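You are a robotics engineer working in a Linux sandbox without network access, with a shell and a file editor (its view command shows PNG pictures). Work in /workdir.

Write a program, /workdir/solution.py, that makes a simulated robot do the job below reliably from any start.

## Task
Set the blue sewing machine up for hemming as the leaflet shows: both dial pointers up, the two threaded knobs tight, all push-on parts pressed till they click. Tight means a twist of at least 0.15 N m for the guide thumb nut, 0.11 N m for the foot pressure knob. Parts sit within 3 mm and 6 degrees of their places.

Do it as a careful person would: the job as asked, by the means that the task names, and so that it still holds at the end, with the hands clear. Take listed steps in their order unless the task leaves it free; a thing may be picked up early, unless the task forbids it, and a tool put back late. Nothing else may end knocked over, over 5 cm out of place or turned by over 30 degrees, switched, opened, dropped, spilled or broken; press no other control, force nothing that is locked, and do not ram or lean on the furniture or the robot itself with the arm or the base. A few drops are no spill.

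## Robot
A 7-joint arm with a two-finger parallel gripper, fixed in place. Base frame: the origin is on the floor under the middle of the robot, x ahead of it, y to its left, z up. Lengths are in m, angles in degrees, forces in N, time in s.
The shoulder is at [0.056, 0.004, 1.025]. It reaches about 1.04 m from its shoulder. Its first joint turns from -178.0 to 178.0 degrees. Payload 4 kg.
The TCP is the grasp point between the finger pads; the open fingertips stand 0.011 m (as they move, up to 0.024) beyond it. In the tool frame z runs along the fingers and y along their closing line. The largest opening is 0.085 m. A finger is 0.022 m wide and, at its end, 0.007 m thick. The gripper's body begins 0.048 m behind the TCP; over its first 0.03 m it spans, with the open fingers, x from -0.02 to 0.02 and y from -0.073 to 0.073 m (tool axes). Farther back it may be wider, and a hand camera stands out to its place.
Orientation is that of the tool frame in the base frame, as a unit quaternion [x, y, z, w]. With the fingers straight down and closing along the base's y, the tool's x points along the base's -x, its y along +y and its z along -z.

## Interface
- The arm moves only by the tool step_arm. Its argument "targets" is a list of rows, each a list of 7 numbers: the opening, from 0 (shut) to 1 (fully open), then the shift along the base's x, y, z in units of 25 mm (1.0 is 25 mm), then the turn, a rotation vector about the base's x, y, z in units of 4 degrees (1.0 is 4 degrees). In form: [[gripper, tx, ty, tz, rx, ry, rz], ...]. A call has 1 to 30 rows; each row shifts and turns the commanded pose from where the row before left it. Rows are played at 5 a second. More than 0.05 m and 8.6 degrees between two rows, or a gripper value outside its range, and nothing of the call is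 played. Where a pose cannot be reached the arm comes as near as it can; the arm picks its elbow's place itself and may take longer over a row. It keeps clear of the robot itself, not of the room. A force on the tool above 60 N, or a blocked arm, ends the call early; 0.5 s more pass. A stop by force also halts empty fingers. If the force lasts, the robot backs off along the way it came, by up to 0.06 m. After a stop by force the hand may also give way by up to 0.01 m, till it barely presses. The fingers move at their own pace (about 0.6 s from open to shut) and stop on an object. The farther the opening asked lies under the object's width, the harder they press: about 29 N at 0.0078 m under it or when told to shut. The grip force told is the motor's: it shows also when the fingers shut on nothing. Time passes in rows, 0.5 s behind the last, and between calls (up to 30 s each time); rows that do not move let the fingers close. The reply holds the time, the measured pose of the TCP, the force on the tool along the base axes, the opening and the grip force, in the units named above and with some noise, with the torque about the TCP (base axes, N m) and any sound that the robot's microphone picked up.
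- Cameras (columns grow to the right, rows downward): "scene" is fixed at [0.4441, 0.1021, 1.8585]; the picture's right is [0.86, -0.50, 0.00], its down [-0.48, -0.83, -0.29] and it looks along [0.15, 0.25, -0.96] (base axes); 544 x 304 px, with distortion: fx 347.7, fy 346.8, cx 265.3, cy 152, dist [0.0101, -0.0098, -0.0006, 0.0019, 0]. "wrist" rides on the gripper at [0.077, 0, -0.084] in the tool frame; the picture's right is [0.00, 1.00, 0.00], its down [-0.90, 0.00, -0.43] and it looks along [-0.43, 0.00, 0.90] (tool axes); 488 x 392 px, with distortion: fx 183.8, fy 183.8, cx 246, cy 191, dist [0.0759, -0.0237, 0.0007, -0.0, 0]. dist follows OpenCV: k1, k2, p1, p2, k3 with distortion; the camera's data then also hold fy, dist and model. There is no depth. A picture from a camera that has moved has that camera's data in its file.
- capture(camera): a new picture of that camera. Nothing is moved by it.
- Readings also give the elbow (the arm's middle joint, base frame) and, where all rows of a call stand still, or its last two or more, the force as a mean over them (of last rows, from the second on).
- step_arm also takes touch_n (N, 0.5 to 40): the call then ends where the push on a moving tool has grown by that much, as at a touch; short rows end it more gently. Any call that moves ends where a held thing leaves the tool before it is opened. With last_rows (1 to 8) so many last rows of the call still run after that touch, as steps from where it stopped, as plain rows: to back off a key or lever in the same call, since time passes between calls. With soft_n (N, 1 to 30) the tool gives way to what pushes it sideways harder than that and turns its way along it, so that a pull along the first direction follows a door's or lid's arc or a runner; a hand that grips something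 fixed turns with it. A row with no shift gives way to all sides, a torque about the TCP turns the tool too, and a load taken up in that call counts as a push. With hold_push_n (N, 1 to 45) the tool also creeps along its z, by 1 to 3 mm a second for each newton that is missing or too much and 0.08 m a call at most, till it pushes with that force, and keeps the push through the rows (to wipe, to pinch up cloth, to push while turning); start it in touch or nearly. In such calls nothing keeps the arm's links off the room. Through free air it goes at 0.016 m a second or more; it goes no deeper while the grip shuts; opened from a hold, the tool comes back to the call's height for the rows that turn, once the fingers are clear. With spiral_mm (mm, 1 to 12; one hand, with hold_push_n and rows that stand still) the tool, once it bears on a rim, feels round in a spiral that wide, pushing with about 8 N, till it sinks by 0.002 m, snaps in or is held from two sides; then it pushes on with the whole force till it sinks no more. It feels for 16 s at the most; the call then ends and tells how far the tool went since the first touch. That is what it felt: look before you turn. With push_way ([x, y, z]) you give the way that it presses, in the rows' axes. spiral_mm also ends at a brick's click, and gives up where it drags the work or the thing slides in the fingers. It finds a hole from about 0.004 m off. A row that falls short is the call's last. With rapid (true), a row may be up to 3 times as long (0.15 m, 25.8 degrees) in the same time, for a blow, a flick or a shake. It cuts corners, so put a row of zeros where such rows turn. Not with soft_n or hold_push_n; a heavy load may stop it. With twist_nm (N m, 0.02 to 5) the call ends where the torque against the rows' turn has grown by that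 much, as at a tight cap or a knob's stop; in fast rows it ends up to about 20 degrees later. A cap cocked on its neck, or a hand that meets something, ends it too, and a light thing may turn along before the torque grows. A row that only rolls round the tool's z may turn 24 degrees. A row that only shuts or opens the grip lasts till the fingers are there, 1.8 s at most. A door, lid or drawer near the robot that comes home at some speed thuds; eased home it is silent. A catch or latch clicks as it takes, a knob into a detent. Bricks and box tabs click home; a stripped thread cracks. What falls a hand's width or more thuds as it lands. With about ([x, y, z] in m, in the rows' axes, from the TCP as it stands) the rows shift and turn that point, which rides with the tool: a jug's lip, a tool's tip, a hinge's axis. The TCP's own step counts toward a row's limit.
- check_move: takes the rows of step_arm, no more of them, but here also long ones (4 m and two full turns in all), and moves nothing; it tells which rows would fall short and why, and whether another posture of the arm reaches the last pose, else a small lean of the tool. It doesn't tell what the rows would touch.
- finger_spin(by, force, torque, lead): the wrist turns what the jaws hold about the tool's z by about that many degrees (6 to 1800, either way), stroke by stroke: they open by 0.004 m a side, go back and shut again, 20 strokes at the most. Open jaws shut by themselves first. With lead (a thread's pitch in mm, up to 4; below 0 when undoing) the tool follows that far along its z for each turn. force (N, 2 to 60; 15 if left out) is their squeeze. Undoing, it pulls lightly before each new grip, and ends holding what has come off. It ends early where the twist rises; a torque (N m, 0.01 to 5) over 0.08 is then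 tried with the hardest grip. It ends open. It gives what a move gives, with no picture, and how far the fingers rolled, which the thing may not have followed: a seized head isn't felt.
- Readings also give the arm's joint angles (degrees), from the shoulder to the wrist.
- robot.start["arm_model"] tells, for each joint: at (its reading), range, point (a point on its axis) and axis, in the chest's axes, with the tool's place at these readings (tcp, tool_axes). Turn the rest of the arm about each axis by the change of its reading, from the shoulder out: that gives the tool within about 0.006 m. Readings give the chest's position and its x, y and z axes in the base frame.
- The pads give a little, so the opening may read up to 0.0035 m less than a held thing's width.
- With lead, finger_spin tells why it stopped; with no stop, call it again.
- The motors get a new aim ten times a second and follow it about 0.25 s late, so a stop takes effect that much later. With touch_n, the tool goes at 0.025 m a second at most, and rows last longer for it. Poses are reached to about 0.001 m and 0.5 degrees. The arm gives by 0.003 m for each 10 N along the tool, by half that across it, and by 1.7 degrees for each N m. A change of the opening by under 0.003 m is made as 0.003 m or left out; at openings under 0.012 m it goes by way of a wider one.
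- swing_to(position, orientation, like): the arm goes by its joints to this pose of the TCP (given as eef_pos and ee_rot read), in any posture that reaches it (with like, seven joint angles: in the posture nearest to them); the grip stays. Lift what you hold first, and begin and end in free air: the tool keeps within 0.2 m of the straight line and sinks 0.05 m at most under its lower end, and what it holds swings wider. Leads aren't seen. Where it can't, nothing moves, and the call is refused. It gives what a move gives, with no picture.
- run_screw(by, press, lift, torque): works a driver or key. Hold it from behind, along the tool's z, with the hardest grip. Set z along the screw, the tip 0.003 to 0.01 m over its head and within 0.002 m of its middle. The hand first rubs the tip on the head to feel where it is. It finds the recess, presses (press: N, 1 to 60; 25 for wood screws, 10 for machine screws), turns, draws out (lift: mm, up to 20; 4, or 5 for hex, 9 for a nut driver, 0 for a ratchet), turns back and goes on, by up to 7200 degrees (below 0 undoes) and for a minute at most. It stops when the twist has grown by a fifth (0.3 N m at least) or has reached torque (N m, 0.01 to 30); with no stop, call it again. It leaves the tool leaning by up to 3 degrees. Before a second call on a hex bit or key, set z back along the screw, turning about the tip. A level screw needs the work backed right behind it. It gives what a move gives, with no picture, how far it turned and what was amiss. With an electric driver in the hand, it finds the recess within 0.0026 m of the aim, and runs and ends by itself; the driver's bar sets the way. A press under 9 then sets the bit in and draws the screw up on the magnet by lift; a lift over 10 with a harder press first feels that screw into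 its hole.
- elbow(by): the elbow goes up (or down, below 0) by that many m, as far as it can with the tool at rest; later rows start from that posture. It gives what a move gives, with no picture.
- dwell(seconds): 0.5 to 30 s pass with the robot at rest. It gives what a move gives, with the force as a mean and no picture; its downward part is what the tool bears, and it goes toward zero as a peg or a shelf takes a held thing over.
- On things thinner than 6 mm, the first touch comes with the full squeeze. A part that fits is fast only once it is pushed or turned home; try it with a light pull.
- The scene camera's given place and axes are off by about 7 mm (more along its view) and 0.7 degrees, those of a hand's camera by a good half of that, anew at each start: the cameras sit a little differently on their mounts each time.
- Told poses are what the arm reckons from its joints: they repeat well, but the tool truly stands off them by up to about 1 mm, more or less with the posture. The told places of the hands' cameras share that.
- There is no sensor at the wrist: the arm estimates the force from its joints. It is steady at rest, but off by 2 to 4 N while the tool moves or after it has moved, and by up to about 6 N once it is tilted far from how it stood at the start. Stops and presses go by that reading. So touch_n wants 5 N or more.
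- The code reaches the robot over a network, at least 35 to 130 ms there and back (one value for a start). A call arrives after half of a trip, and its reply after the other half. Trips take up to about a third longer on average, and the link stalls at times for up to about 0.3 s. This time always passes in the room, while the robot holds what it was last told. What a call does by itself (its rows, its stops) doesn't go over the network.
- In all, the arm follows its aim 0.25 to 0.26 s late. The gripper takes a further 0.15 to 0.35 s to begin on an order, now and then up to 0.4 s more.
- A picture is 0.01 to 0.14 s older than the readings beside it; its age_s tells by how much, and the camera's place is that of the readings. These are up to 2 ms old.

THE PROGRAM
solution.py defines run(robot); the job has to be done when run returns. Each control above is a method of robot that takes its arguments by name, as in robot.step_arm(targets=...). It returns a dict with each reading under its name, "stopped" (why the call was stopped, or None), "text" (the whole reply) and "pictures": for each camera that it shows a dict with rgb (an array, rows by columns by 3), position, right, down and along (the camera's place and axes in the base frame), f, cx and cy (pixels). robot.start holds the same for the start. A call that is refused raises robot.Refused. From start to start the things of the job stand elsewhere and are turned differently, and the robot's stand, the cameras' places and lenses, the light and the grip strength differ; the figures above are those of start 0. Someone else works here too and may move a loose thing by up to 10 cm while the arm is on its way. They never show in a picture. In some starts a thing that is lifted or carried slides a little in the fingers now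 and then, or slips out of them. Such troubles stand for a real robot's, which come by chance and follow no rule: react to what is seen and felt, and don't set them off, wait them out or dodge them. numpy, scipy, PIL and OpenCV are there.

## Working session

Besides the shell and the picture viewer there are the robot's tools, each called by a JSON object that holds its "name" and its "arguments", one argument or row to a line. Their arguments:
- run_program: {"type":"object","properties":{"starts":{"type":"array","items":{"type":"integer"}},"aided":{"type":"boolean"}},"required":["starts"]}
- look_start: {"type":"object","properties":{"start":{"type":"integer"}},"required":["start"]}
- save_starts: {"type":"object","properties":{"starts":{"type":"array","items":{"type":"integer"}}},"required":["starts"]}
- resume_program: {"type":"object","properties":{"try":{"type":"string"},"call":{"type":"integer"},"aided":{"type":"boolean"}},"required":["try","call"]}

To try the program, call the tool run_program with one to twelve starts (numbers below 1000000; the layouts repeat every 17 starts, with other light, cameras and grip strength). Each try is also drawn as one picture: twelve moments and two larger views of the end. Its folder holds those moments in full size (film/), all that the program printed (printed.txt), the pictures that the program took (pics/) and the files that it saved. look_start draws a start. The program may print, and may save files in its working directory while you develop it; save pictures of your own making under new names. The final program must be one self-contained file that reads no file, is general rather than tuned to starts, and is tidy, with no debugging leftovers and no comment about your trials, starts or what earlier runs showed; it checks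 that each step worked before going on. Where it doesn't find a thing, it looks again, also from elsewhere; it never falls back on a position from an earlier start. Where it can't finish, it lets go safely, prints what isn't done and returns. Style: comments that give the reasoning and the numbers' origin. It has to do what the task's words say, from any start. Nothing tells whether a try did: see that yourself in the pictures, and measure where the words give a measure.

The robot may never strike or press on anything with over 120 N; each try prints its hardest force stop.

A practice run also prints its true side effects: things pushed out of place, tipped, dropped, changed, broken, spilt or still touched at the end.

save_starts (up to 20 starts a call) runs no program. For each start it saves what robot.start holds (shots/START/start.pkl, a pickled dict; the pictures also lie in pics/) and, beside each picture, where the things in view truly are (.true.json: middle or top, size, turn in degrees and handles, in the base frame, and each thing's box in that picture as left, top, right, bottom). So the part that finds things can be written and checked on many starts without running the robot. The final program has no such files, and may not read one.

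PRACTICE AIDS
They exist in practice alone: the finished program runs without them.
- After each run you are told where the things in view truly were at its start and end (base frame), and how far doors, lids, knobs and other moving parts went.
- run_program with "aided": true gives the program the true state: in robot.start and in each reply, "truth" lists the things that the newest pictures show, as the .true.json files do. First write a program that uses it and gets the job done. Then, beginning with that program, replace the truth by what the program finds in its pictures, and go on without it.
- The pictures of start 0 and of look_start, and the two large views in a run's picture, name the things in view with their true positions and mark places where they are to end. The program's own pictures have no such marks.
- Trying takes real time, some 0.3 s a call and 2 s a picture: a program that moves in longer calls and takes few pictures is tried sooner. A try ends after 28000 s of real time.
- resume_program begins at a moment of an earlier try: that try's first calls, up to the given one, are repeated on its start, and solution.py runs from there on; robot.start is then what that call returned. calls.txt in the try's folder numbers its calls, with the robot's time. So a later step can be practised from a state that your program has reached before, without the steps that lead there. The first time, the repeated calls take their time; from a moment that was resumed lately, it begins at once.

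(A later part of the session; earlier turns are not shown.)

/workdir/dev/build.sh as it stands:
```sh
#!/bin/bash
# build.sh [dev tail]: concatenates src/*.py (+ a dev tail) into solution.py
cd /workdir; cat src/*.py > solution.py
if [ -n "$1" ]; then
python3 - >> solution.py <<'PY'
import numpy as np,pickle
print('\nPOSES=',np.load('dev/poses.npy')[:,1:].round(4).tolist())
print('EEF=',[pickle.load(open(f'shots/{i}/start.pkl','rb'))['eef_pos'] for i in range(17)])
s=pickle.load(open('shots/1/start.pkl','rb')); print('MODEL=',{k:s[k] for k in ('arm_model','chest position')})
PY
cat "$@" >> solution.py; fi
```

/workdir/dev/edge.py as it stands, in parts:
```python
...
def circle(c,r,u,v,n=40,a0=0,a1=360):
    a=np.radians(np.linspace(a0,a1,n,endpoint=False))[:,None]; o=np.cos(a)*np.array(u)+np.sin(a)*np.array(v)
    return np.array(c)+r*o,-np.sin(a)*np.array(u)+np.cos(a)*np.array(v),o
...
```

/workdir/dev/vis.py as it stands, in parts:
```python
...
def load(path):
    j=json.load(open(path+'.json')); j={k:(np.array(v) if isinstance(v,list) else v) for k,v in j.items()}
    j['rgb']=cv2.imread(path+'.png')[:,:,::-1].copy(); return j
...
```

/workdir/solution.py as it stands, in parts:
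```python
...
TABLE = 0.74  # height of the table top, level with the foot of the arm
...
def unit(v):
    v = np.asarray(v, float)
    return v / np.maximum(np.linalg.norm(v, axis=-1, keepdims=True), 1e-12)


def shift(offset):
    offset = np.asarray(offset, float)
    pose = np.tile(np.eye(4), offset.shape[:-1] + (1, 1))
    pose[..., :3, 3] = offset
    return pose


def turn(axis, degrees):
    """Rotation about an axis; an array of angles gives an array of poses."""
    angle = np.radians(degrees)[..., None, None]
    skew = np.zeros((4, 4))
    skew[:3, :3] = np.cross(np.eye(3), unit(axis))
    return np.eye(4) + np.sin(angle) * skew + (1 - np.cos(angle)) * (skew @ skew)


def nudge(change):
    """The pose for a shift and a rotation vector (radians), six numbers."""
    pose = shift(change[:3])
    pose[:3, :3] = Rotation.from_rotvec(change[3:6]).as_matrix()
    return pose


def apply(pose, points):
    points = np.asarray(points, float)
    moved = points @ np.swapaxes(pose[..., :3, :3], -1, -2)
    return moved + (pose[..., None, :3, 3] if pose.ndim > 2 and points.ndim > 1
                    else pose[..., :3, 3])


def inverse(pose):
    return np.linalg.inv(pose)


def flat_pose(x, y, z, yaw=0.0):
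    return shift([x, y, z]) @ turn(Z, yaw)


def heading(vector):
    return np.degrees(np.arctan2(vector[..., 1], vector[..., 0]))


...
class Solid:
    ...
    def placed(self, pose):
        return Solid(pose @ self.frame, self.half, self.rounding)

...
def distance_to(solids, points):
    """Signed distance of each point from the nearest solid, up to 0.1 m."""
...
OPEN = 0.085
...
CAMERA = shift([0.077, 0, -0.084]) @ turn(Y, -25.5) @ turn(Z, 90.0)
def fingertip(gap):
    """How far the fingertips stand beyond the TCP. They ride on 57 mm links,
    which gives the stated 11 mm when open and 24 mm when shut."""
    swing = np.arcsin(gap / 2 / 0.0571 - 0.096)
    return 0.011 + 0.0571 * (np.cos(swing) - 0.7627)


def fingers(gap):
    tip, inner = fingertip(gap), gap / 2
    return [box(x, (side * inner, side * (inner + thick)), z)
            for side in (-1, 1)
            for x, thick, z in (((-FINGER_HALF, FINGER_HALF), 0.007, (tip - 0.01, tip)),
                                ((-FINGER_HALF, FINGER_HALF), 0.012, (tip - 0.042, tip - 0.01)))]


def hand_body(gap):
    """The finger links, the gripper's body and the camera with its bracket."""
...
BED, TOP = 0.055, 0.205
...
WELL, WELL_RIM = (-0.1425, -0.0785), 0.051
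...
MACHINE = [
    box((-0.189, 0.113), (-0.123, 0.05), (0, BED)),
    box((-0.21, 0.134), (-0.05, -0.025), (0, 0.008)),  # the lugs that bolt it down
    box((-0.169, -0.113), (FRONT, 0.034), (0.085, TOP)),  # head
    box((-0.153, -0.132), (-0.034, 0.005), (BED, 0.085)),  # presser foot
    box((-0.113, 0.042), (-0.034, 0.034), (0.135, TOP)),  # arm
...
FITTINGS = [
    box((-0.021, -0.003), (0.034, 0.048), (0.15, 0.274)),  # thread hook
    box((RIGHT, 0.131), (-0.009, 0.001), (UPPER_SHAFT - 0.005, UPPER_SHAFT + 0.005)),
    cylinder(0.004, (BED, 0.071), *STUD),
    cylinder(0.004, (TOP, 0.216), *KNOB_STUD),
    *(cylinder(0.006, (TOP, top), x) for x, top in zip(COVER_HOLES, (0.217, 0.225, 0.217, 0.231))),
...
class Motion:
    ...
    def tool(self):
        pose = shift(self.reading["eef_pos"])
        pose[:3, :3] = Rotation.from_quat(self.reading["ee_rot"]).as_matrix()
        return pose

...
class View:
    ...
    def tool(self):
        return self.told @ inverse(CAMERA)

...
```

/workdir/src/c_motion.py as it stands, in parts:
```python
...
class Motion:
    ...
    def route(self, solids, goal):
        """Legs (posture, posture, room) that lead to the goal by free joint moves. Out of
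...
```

```bash
cd /workdir
python3 - <<'EOF'
import json,glob,pickle,cv2,numpy as np
for i in range(17):
    s=pickle.load(open(f'shots/{i}/start.pkl','rb')); t=json.load(open(f'shots/{i}/pics/000_scene.true.json'))['things']
    print(i,s['chest position'],s['eef_pos'],min(x['foot_top_z'][0] for x in t),[round(x) for x in s['joint angles']],end='\n')
ims=[]
for r in ('013_start1','013_start2','013_start4','013_start5','013_start6','013_start8'):
    d=pickle.load(open(f'runs/{r}/log.pkl','rb'))['log']; ims.append(d[0]['pic']['rgb'][:330])
cv2.imwrite('v/a.png',np.vstack([np.hstack(ims[:3]),np.hstack(ims[3:])])[:,:,::-1])
EOF
```

```text
0 [0.0002, -0.0, 1.0247] [0.4577, -0.0423, 1.0887] 0.74 [-137, -34, -89, 83, -35, 96, -135]
1 [0.0001, -0.0, 1.0247] [0.152, 0.4109, 1.0884] 0.74 [77, 15, 0, 81, 0, 84, 103]
2 [0.0, -0.0002, 1.0249] [0.3853, -0.2508, 1.1313] 0.74 [-19, 14, 26, 76, -6, 92, -136]
3 [-0.0, 0.0, 1.0248] [0.3594, -0.1099, 1.1575] 0.74 [-14, 1, 6, 86, 0, 94, -160]
4 [-0.0, -0.0, 1.0247] [0.3795, -0.1836, 1.1726] 0.74 [-10, 8, 25, 76, -3, 98, -146]
5 [0.0, 0.0, 1.0248] [0.2256, -0.3011, 1.1756] 0.74 [-38, 4, 26, 79, -2, 98, -116]
6 [-0.0001, -0.0, 1.0248] [0.2745, 0.2572, 1.1364] 0.74 [50, 3, 0, 87, 0, 90, 130]
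7 [-0.0, 0.0002, 1.0247] [0.3725, -0.054, 1.176] 0.74 [-126, -28, -70, 81, -27, 107, -131]
8 [0.0001, 0.0, 1.0249] [0.2962, -0.2315, 1.201] 0.74 [-20, 3, 26, 76, -1, 102, -134]
9 [-0.0, 0.0, 1.0249] [0.2437, 0.2872, 1.1612] 0.74 [57, 4, 0, 82, 0, 95, 123]
10 [-0.0, 0.0, 1.0249] [0.4486, 0.1197, 1.1112] 0.74 [-25, 24, -66, 79, 22, 91, 142]
11 [0.0, 0.0001, 1.0249] [0.3392, -0.163, 1.1885] 0.74 [-5, 1, 27, 79, -1, 100, -149]
12 [-0.0001, -0.0001, 1.0247] [0.349, 0.1406, 1.1418] 0.74 [15, 1, -11, 88, 0, 91, 154]
13 [0.0001, 0.0001, 1.0249] [0.47, 0.1676, 1.1406] 0.74 [-1, 22, -38, 66, 14, 96, 146]
14 [0.0001, -0.0002, 1.0248] [0.4084, -0.2111, 1.1536] 0.74 [-19, 13, 17, 72, -4, 95, -145]
15 [0.0, 0.0, 1.0248] [0.3583, -0.1147, 1.1588] 0.74 [-14, 1, 8, 85, 0, 94, -158]
16 [-0.0001, 0.0001, 1.0249] [0.1997, 0.4141, 1.0878] 0.74 [71, 17, 0, 78, 0, 85, 109]
```

View /workdir/v/a.png

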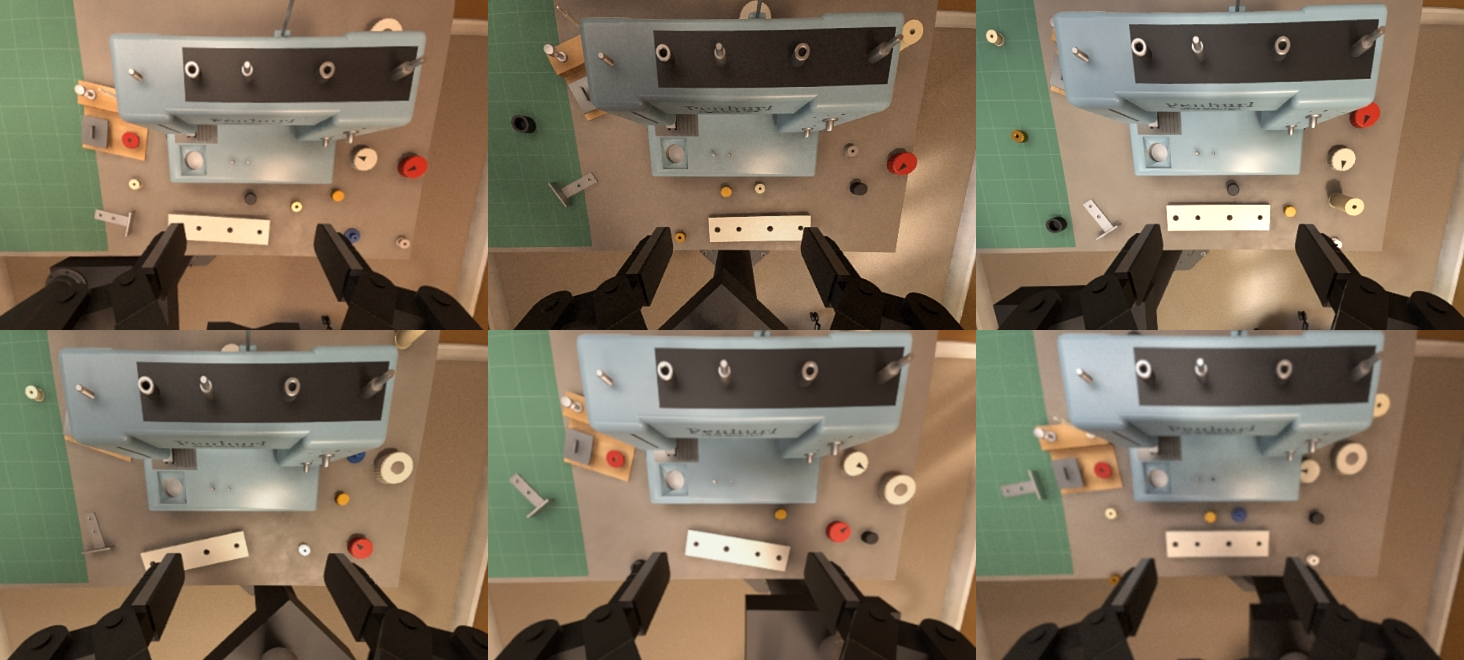

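```bash
cd /workdir && cat > src/d_vision.py <<'EOF'


# ------------------------------------------------------------------- vision
# An outline is an n x 4 x 3 array. For each of its points it holds the place, the
# direction of the edge, the outward direction, and the weights of red, green and
# blue by which the inside exceeds the outside (all zero where that is not known).

ANY, DARKER, LIGHTER, LESS_BLUE = (0, 0, 0), (-0.6, -0.6, -0.6), (0.6, 0.6, 0.6), (1, 0, -1)


def outline(points, along, out, contrast):
    return np.stack(np.broadcast_arrays(points, unit(along), unit(out), np.array(contrast, float)), 1)


def ring(radius, z, x=0.0, y=0.0, contrast=ANY):
    count = int(np.clip(radius / 0.0004, 10, 48))
    out = turn(Z, np.arange(count) * 360 / count)[:, :3, 0]
    return outline([x, y, z] + radius * out, np.cross(Z, out), out, contrast)


def line(a, b, out, contrast=ANY, step=0.004):
    a, b = np.array(a, float), np.array(b, float)
    count = max(3, int(np.linalg.norm(b - a) / step))
    return outline(a + (np.arange(count)[:, None] + 1) / (count + 1) * (b - a), b - a, out, contrast)


def polygon(corners, z, contrast=ANY, step=0.004):
    """A level outline through corners that run anticlockwise."""
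    corners = np.c_[corners, np.full(len(corners), z)]
    return np.vstack([line(a, b, np.cross(b - a, Z), contrast, step)
                      for a, b in zip(corners, np.roll(corners, -1, 0))])


def rectangle(x, y, z, contrast=ANY, step=0.004):
    return polygon([(x[0], y[0]), (x[1], y[0]), (x[1], y[1]), (x[0], y[1])], z, contrast, step)


def moved(pose, edges):
    edges = edges.copy()
    edges[:, :3] = edges[:, :3] @ pose[:3, :3].T
    edges[:, 0] += pose[:3, 3]
    return edges


class View:
    """A picture with its camera. A wrist picture also knows the hand that is in it."""

    def __init__(self, picture, tcp=None, hand=()):
        self.rgb = picture["rgb"].astype(np.float32)
        self.focal = np.array([picture["f"], picture.get("fy", picture["f"])])
        self.centre = np.array([picture["cx"], picture["cy"]])
        self.dist = np.array(picture.get("dist", np.zeros(5)))
        self.told = shift(picture["position"])
        axes = np.array([picture["right"], picture["down"], picture["along"]]).T
        self.told[:3, :3] = Rotation.from_matrix(axes).as_matrix()
        if tcp is not None:
            # Counting from the TCP's reading keeps seeing and moving in one frame.
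            self.tool = self.told @ inverse(CAMERA)
            self.tool[:3, 3] = tcp
            self.told = self.tool @ CAMERA
        self.hand = hand
        self.seat(np.eye(4))
        self.mask_hand()

    def seat(self, mount):
        """Correct the camera's told pose by how it truly sits on its mount."""
        self.pose = self.told @ mount
        self.eye = self.pose[:3, 3]

    def mask_hand(self, margin=6):
        height, width = self.rgb.shape[:2]
        covered = np.zeros((height, width), np.uint8)
        for solid in self.hand:
            points = apply(self.tool, solid.points(0.008))
            points = points[(points - self.eye) @ self.pose[:3, 2] > 0.02]
            if len(points):
                cv2.fillConvexPoly(covered, cv2.convexHull(self.project(points).astype(np.int32)), 1)
        self.free = 1 - cv2.dilate(covered, np.ones((2 * margin + 1,) * 2)).astype(np.float32)
        self.free[:3] = self.free[-3:] = self.free[:, :3] = self.free[:, -3:] = 0

    def project(self, points):
        """Pixels of base-frame points; those behind or far beside land outside."""
        local = (points - self.eye) @ self.pose[:3, :3]
        flat = local[..., :2] / np.maximum(local[..., 2:], 1e-3)
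        r2 = np.minimum((flat ** 2).sum(-1, keepdims=True), 3.0)
        k1, k2, p1, p2, k3 = self.dist
        cross = 2 * flat[..., :1] * flat[..., 1:]
        bent = (flat * (1 + r2 * (k1 + r2 * (k2 + r2 * k3)))
                + cross * [p1, p2] + (r2 + 2 * np.minimum(flat ** 2, 3.0)) * [p2, p1])
        return bent * self.focal + self.centre

    def sample(self, pixels, image=None, method=cv2.INTER_LINEAR):
        grid = np.clip(pixels, -99, 9999).reshape(len(pixels), -1, 2).astype(np.float32)
        values = cv2.remap(self.rgb if image is None else image, grid, None, method)
        return values.reshape(pixels.shape[:-1] + values.shape[2:])

    def sees(self, points, solids=()):
        """Which points are in the picture, and hidden neither by the hand nor by a solid."""
        seen = self.sample(self.project(points), self.free) > 0.99
        if seen.any() and len(solids):
            away = np.r_[0.002:0.02:0.003, 0.02:0.3:0.012][:, None, None]
            towards = self.eye - points[seen]
            rays = points[seen] + np.minimum(away * unit(towards), np.inf)
            before = away[..., 0] < np.linalg.norm(towards, axis=-1)
            seen[seen] = ~((distance_to(solids, rays) < -0.0006) & before).any(0)
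        return seen

    def trace(self, edges, reach):
        """Look across each outline point for the strongest edge within `reach` pixels.
        Gives its pixel, the normal there, and whether there is an edge at all."""
        at = self.project(edges[:, 0])
        along = unit(self.project(edges[:, 0] + 1e-4 * edges[:, 1]) - at)
        normal = along[:, ::-1] * [1, -1]
        outward = self.project(edges[:, 0] + 1e-4 * edges[:, 2]) - at
        normal *= np.where((normal * outward).sum(1, keepdims=True) < 0, -1, 1)
        steps = np.arange(-reach - 1, reach + 1.01, 0.25)
        grid = (at[:, None, None] + steps[:, None, None] * normal[:, None, None]
                + np.array([[-0.8], [0], [0.8]]) * along[:, None, None])
        profile = self.sample(grid, method=cv2.INTER_CUBIC).mean(2)
        drop = (profile[:, :-6] - profile[:, 6:]) / (profile.mean(1, keepdims=True) + 12)
        strength = np.where(edges[:, 3].any(1)[:, None], np.einsum("nsc,nc->ns", drop, edges[:, 3]),
                            np.linalg.norm(drop, axis=2))
        peak = strength[:, 1:-1].argmax(1) + 1
        low, top, high = (strength[np.arange(len(at)), peak + k] for k in (-1, 0, 1))
        between = np.clip(0.5 * (low - high) / np.minimum(low - 2 * top + high, -1e-9), -1, 1)
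        offset = steps[peak + 3] + 0.25 * between
        return at + offset[:, None] * normal, normal, (top > 0.05) & (top >= np.maximum(low, high))


def fit_edges(scene, spread, reaches, start=None):
    """Find the unknowns for which the outlines of `scene(unknowns)`, pairs of view and
    outline, lie on the pictures' edges. `spread` is how far each may be from zero.
    Gives the unknowns and, for each pair, the share of points that lie on an edge."""
    spread = np.array(spread, float)
    values = np.zeros(len(spread)) if start is None else start
    for reach in reaches:
        traced = [view.trace(edges, reach) for view, edges in scene(values)]

        def gaps(values):
            return [((view.project(edges[:, 0]) - at) * normal).sum(1)[found]
                    for (view, edges), (at, normal, found) in zip(scene(values), traced)]

        values = least_squares(lambda v: np.concatenate(gaps(v) + [0.5 * v / spread]), values,
                               loss="cauchy", f_scale=max(0.4, reach / 4), x_scale=spread,
                               max_nfev=12).x
    return values, np.array([(np.abs(gap) < 0.8).sum() / len(found)
                             for gap, (_, _, found) in zip(gaps(values), traced)])


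def align(views, edges, pose, spread, solids=(), reaches=(4, 2.5, 1.5)):
    """Lay a thing's outline on the pictures. `spread` bounds the shifts along and the turns
    (radians) about its own axes. Gives its pose and the share of the outline that fits."""
    free = np.flatnonzero(spread)
    shown = [(view, edges[view.sees(moved(pose, edges)[:, 0], solids)]) for view in views]
    shown = [(view, seen) for view, seen in shown if len(seen) >= 6]
    if not shown:
        return pose, 0.0

    def pose_for(values):
        return pose @ nudge(values @ np.eye(6)[free])

    values, shares = fit_edges(lambda v: [(view, moved(pose_for(v), seen)) for view, seen in shown],
                               np.array(spread)[free], reaches)
    return pose_for(values), np.average(shares, weights=[len(seen) for _, seen in shown])
EOF
sed -i 's/rays = points\[seen\] + np.minimum(away \* unit(towards), np.inf)/rays = points[seen] + away * unit(towards)/' src/d_vision.py
cat > src/f_sight.py <<'EOF'


# ------------------------------------------------------- finding the machine

MACHINE_EDGES = np.vstack([
    rectangle((-0.103, 0.103), (-0.022, 0.022), TOP, DARKER, 0.007),  # the black patch
    ring(0.0167, WELL_RIM, *WELL, LESS_BLUE),
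    rectangle((-0.1725, -0.0973), (-0.0489, 0.0011), BED + 0.0006, LESS_BLUE),  # needle plate
])


def level_grid(frame, x, y, step):
    """Points of a level rectangle in a frame, row by row along y."""
    grid = np.meshgrid(np.arange(*x, step), np.arange(*y, step), [0.0])
    return apply(frame, np.stack(grid, -1)[:, :, 0])


def spot_machine(view, centre, half, yaws):
    """Seek the machine's top, a black patch in a blue frame, within `half` of `centre`.
    Gives a score (about 1 for the machine) and the machine's pose."""
    step = 0.004
    grid = level_grid(flat_pose(*centre, TABLE + TOP), *[(-half - 0.17, half + 0.17)] * 2, step)
    pixels = view.project(grid)
    rgb, free = view.sample(pixels), view.sample(pixels, view.free)
    log = np.log(rgb + 10)
    light = np.where(free > 0.5, log.mean(2), np.log(100)).astype(np.float32)
    # Blue paint has about as much blue as red and green; the warm room has far less.
    blue = (np.clip((log[..., 2] - log[..., 0] + 0.17) / 0.12, 0, 1) * (rgb.sum(2) > 120)
            * np.clip((log[..., 2] - log[..., 1] + 0.22) / 0.08, 0, 1) * free)
    best = (0.0, None)
    for yaw in yaws:
        x, y, _ = np.moveaxis(apply(turn(Z, -yaw), level_grid(np.eye(4), *[(-0.172, 0.174)] * 2, step)), 2, 0)
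        patch = (abs(x) < 0.1) & (abs(y) < 0.019)
        frame = (x > -0.165) & (x < 0.11) & (abs(y) < 0.032) & ((abs(x) > 0.105) | (abs(y) > 0.024))
        patch, frame = (np.float32(mask / mask.sum()) for mask in (patch, frame))
        score = (np.clip(cv2.filter2D(light, -1, frame - patch), 0, 1.2)
                 * np.clip(cv2.filter2D(blue, -1, frame - patch / 2), 0, 1))
        at = np.unravel_index(score.argmax(), score.shape)
        if score[at] > best[0]:
            best = (score[at], flat_pose(*grid[at][:2], TABLE, yaw))
    return best


def calibrate(views, machine, mount, reaches):
    """Fit the machine's pose and the camera's seat to all views at once. The machine's
    edges fix the camera's turn; the open fingers fix its place against the hand."""
    solids = [solid.placed(machine) for solid in MACHINE + FITTINGS]
    shown = [(view, MACHINE_EDGES[view.sees(moved(machine, MACHINE_EDGES)[:, 0], solids)]) for view in views]
    shown = [(view, edges) for view, edges in shown if len(edges) > 25]

    def poses(values):
        return machine @ nudge(np.r_[values[:3], 0, 0, values[3]]), mount @ nudge(values[4:])

    def scene(values):
        pose, seat = poses(values)
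        for view in views:
            view.seat(seat)
        return ([(view, moved(pose, edges)) for view, edges in shown]
                + [(view, moved(view.tool, FINGER_EDGES)) for view in views if len(FINGER_EDGES)])

    values, shares = fit_edges(scene, [0.01, 0.01, 0.0005, 0.03] + [0.004] * 3 + [0.008] * 3, reaches)
    scene(values)
    return *poses(values), shares
FINGER_EDGES=np.zeros((0,4,3))
EOF
cat > dev/data.py <<'EOF'
import sys,pickle,glob,time; sys.path.insert(0,'.')
from solution import *
np.set_printoptions(suppress=True,linewidth=200,legacy='1.25')
def wview(e):
    g=e['reading']['finger_gap']; return View(e['pic'],e['reading']['eef_pos'],fingers(g)+hand_body(g))
def old():
    for r in ('012_start0','013_start1','013_start2','013_start4','013_start5','013_start6','013_start8'):
        d=pickle.load(open(f'runs/{r}/log.pkl','rb')); yield r,d
def save(n,im): cv2.imwrite(n,np.ascontiguousarray(np.clip(im,0,255).astype(np.uint8)[:,:,::-1]))
def draw(v,edges,crop,k):
    l,t,r,b=crop; im=cv2.resize(v.rgb[t:b,l:r],None,fx=k,fy=k,interpolation=cv2.INTER_CUBIC)
    for p in (v.project(edges[:,0])-[l,t]+0.5)*k-0.5: cv2.circle(im,tuple(int(round(x)) for x in np.clip(p,-9999,9999)),1,(0,255,255),-1)
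    return im
EOF
cat > dev/c1.py <<'EOF'
from data import *
P=np.load('dev/poses.npy'); ims=[]; out={}
for r,d in old():
    t=time.time(); k=d['layout']; V=[wview(e) for e in d['log'] if e['tag'] in 'msc']
    s,M=spot_machine(V[0],P[k,1:3],0.04,P[k,3]+np.arange(-6,7,1.5))
    M,m,sh=calibrate(V[:1],M,np.eye(4),(6,4,2)); M,m,sh=calibrate(V,M,m,(5,3,1.5,1.5))
    print(r,round(s,2),M[:3,3].round(4),heading(M[:3,0]).round(2),(m[:3,3]*1e3).round(1),Rotation.from_matrix(m[:3,:3]).as_rotvec(degrees=True).round(2),sh.round(1),round(time.time()-t,1))
    out[r]=(M,m)
    tip=fingertip(OPEN); E=np.vstack([line((x,s*0.0425,-0.025),(x,s*0.0425,tip),X) for x in(-0.011,0.011) for s in(-1,1)]+[line((-0.011,s*0.0425,tip),(0.011,s*0.0425,tip),Z) for s in(-1,1)])
    v=V[4]; 
    if len(ims)<4: ims.append(np.hstack([draw(v,moved(v.tool,E),c,4) for c in ((105,215,200,310),(292,215,387,310))]))
pickle.dump(out,open('dev/cal.pkl','wb'))
save('v/a.png',np.vstack([np.hstack(ims[:2]),np.hstack(ims[2:])]))
EOF
dev/build.sh; python3 dev/c1.py
```

```text
012_start0 0.78 [0.6201 0.2778 0.7402] -45.01 [ 0.2 -2.2 -0.3] [-0.23  0.18 -0.36] [1. 1. 1. 1.] 0.2
013_start1 0.65 [0.3925 0.535  0.7401] -0.13 [-1.4  0.6 -4.3] [ 0.01 -0.35 -0.18] [1.  0.9 1. ] 0.2
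013_start2 0.59 [ 0.3832 -0.4434  0.7397] -135.1 [ 0.  -1.5 -3. ] [ 0.02 -0.52  0.11] [1. 1. 1. 1. 1.] 0.2
013_start4 0.89 [ 0.5849 -0.3416  0.7403] -89.96 [-2.9  0.8  1.3] [-0.13 -0.42  0.06] [1.  1.  0.9 0.9] 0.3
013_start5 0.88 [ 0.4565 -0.306   0.7402] -135.19 [-0.9 -0.7  6.2] [ 0.2  -0.34 -0.4 ] [1.  0.6 0.6 0.9 0.3] 0.4
013_start6 1.0 [0.5342 0.2077 0.743 ] -89.87 [-1.9  3.5 -0.6] [-0.04  0.3  -0.05] [1.  1.  1.  1.  0.9 1. ] 0.3
013_start8 0.8 [ 0.2074 -0.5355  0.7443] 179.97 [ 0.8 -1.6 -8.6] [-0.03  0.47  0.39] [0.9 0.8 1.  1.  0.9 0.9] 0.3
```

View /workdir/v/a.png

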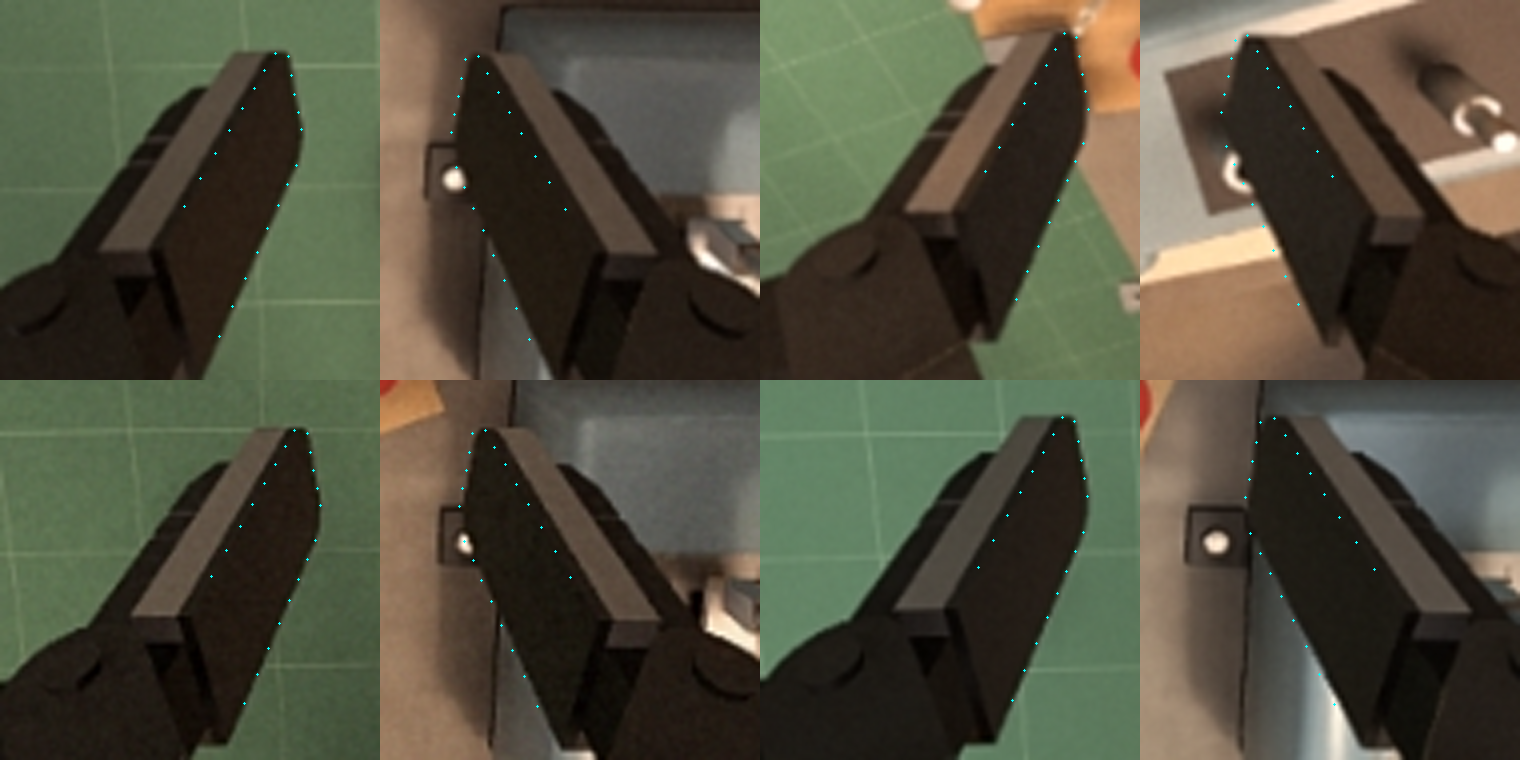

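```bash
cd /workdir && ls -la src dev && wc -l src/*.py && cat dev/build.sh
```

```text
dev:
total 136
drwxr-xr-x 2 agent agent 4096 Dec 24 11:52 .
drwxr-xr-x 9 agent agent 4096 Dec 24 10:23 ..
-rw-r--r-- 1 agent agent 2233 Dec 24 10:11 ba.py
-rw-r--r-- 1 agent agent 2156 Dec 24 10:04 base.py
-rwxr-xr-x 1 agent agent  511 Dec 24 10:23 build.sh
-rw-r--r-- 1 agent agent  959 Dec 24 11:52 c1.py
-rw-r--r-- 1 agent agent 2467 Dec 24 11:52 cal.pkl
-rw-r--r-- 1 agent agent 1445 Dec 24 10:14 coarse.py
-rw-r--r-- 1 agent agent  808 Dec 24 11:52 data.py
-rw-r--r-- 1 agent agent  258 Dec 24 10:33 dry.py
-rw-r--r-- 1 agent agent  693 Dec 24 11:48 dry2.py
-rw-r--r-- 1 agent agent 1237 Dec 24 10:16 e1.py
-rw-r--r-- 1 agent agent  591 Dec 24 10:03 e2.py
-rw-r--r-- 1 agent agent 5241 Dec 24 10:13 edge.py
-rw-r--r-- 1 agent agent 2157 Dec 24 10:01 kin.py
-rw-r--r-- 1 agent agent 2399 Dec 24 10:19 m2.py
-rw-r--r-- 1 agent agent 1646 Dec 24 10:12 meas.py
-rw-r--r-- 1 agent agent  176 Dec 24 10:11 mount0.npy
-rw-r--r-- 1 agent agent  672 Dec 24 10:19 poses.npy
-rw-r--r-- 1 agent agent  914 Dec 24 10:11 sheet.py
-rw-r--r-- 1 agent agent 3122 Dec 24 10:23 survey0.py
-rw-r--r-- 1 agent agent 1009 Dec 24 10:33 t1.py
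-rw-r--r-- 1 agent agent  360 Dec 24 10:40 t2.py
-rw-r--r-- 1 agent agent  473 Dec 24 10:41 t3.py
-rw-r--r-- 1 agent agent  538 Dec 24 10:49 t4.py
-rw-r--r-- 1 agent agent  735 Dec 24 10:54 t5.py
-rw-r--r-- 1 agent agent  534 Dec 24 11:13 t6.py
-rw-r--r-- 1 agent agent  750 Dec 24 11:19 t7.py
-rw-r--r-- 1 agent agent  653 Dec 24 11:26 t8.py
-rw-r--r-- 1 agent agent  805 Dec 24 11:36 t9.py
-rw-r--r-- 1 agent agent 1394 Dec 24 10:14 vis.py
-rw-r--r-- 1 agent agent 5449 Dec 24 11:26 x0.py

src:
total 64
drwxr-xr-x 2 agent agent  4096 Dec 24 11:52 .
drwxr-xr-x 9 agent agent  4096 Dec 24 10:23 ..
-rw-r--r-- 1 agent agent 11445 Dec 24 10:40 a_geometry.py
-rw-r--r-- 1 agent agent  1790 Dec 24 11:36 b_model.py
-rw-r--r-- 1 agent agent  8728 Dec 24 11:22 c_motion.py
-rw-r--r-- 1 agent agent  8222 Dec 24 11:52 d_vision.py
-rw-r--r-- 1 agent agent  4274 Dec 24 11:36 e_parts.py
-rw-r--r-- 1 agent agent  3128 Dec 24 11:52 f_sight.py
-rw-r--r-- 1 agent agent  1077 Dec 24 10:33 g_plan.py
  262 src/a_geometry.py
   39 src/b_model.py
  183 src/c_motion.py
  164 src/d_vision.py
   78 src/e_parts.py
   64 src/f_sight.py
   27 src/g_plan.py
  817 total
#!/bin/bash
# build.sh [dev tail]: concatenates src/*.py (+ a dev tail) into solution.py
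cd /workdir; cat src/*.py > solution.py
if [ -n "$1" ]; then
python3 - >> solution.py <<'PY'
import numpy as np,pickle
print('\nPOSES=',np.load('dev/poses.npy')[:,1:].round(4).tolist())
print('EEF=',[pickle.load(open(f'shots/{i}/start.pkl','rb'))['eef_pos'] for i in range(17)])
s=pickle.load(open('shots/1/start.pkl','rb')); print('MODEL=',{k:s[k] for k in ('arm_model','chest position')})
PY
cat "$@" >> solution.py; fi
```

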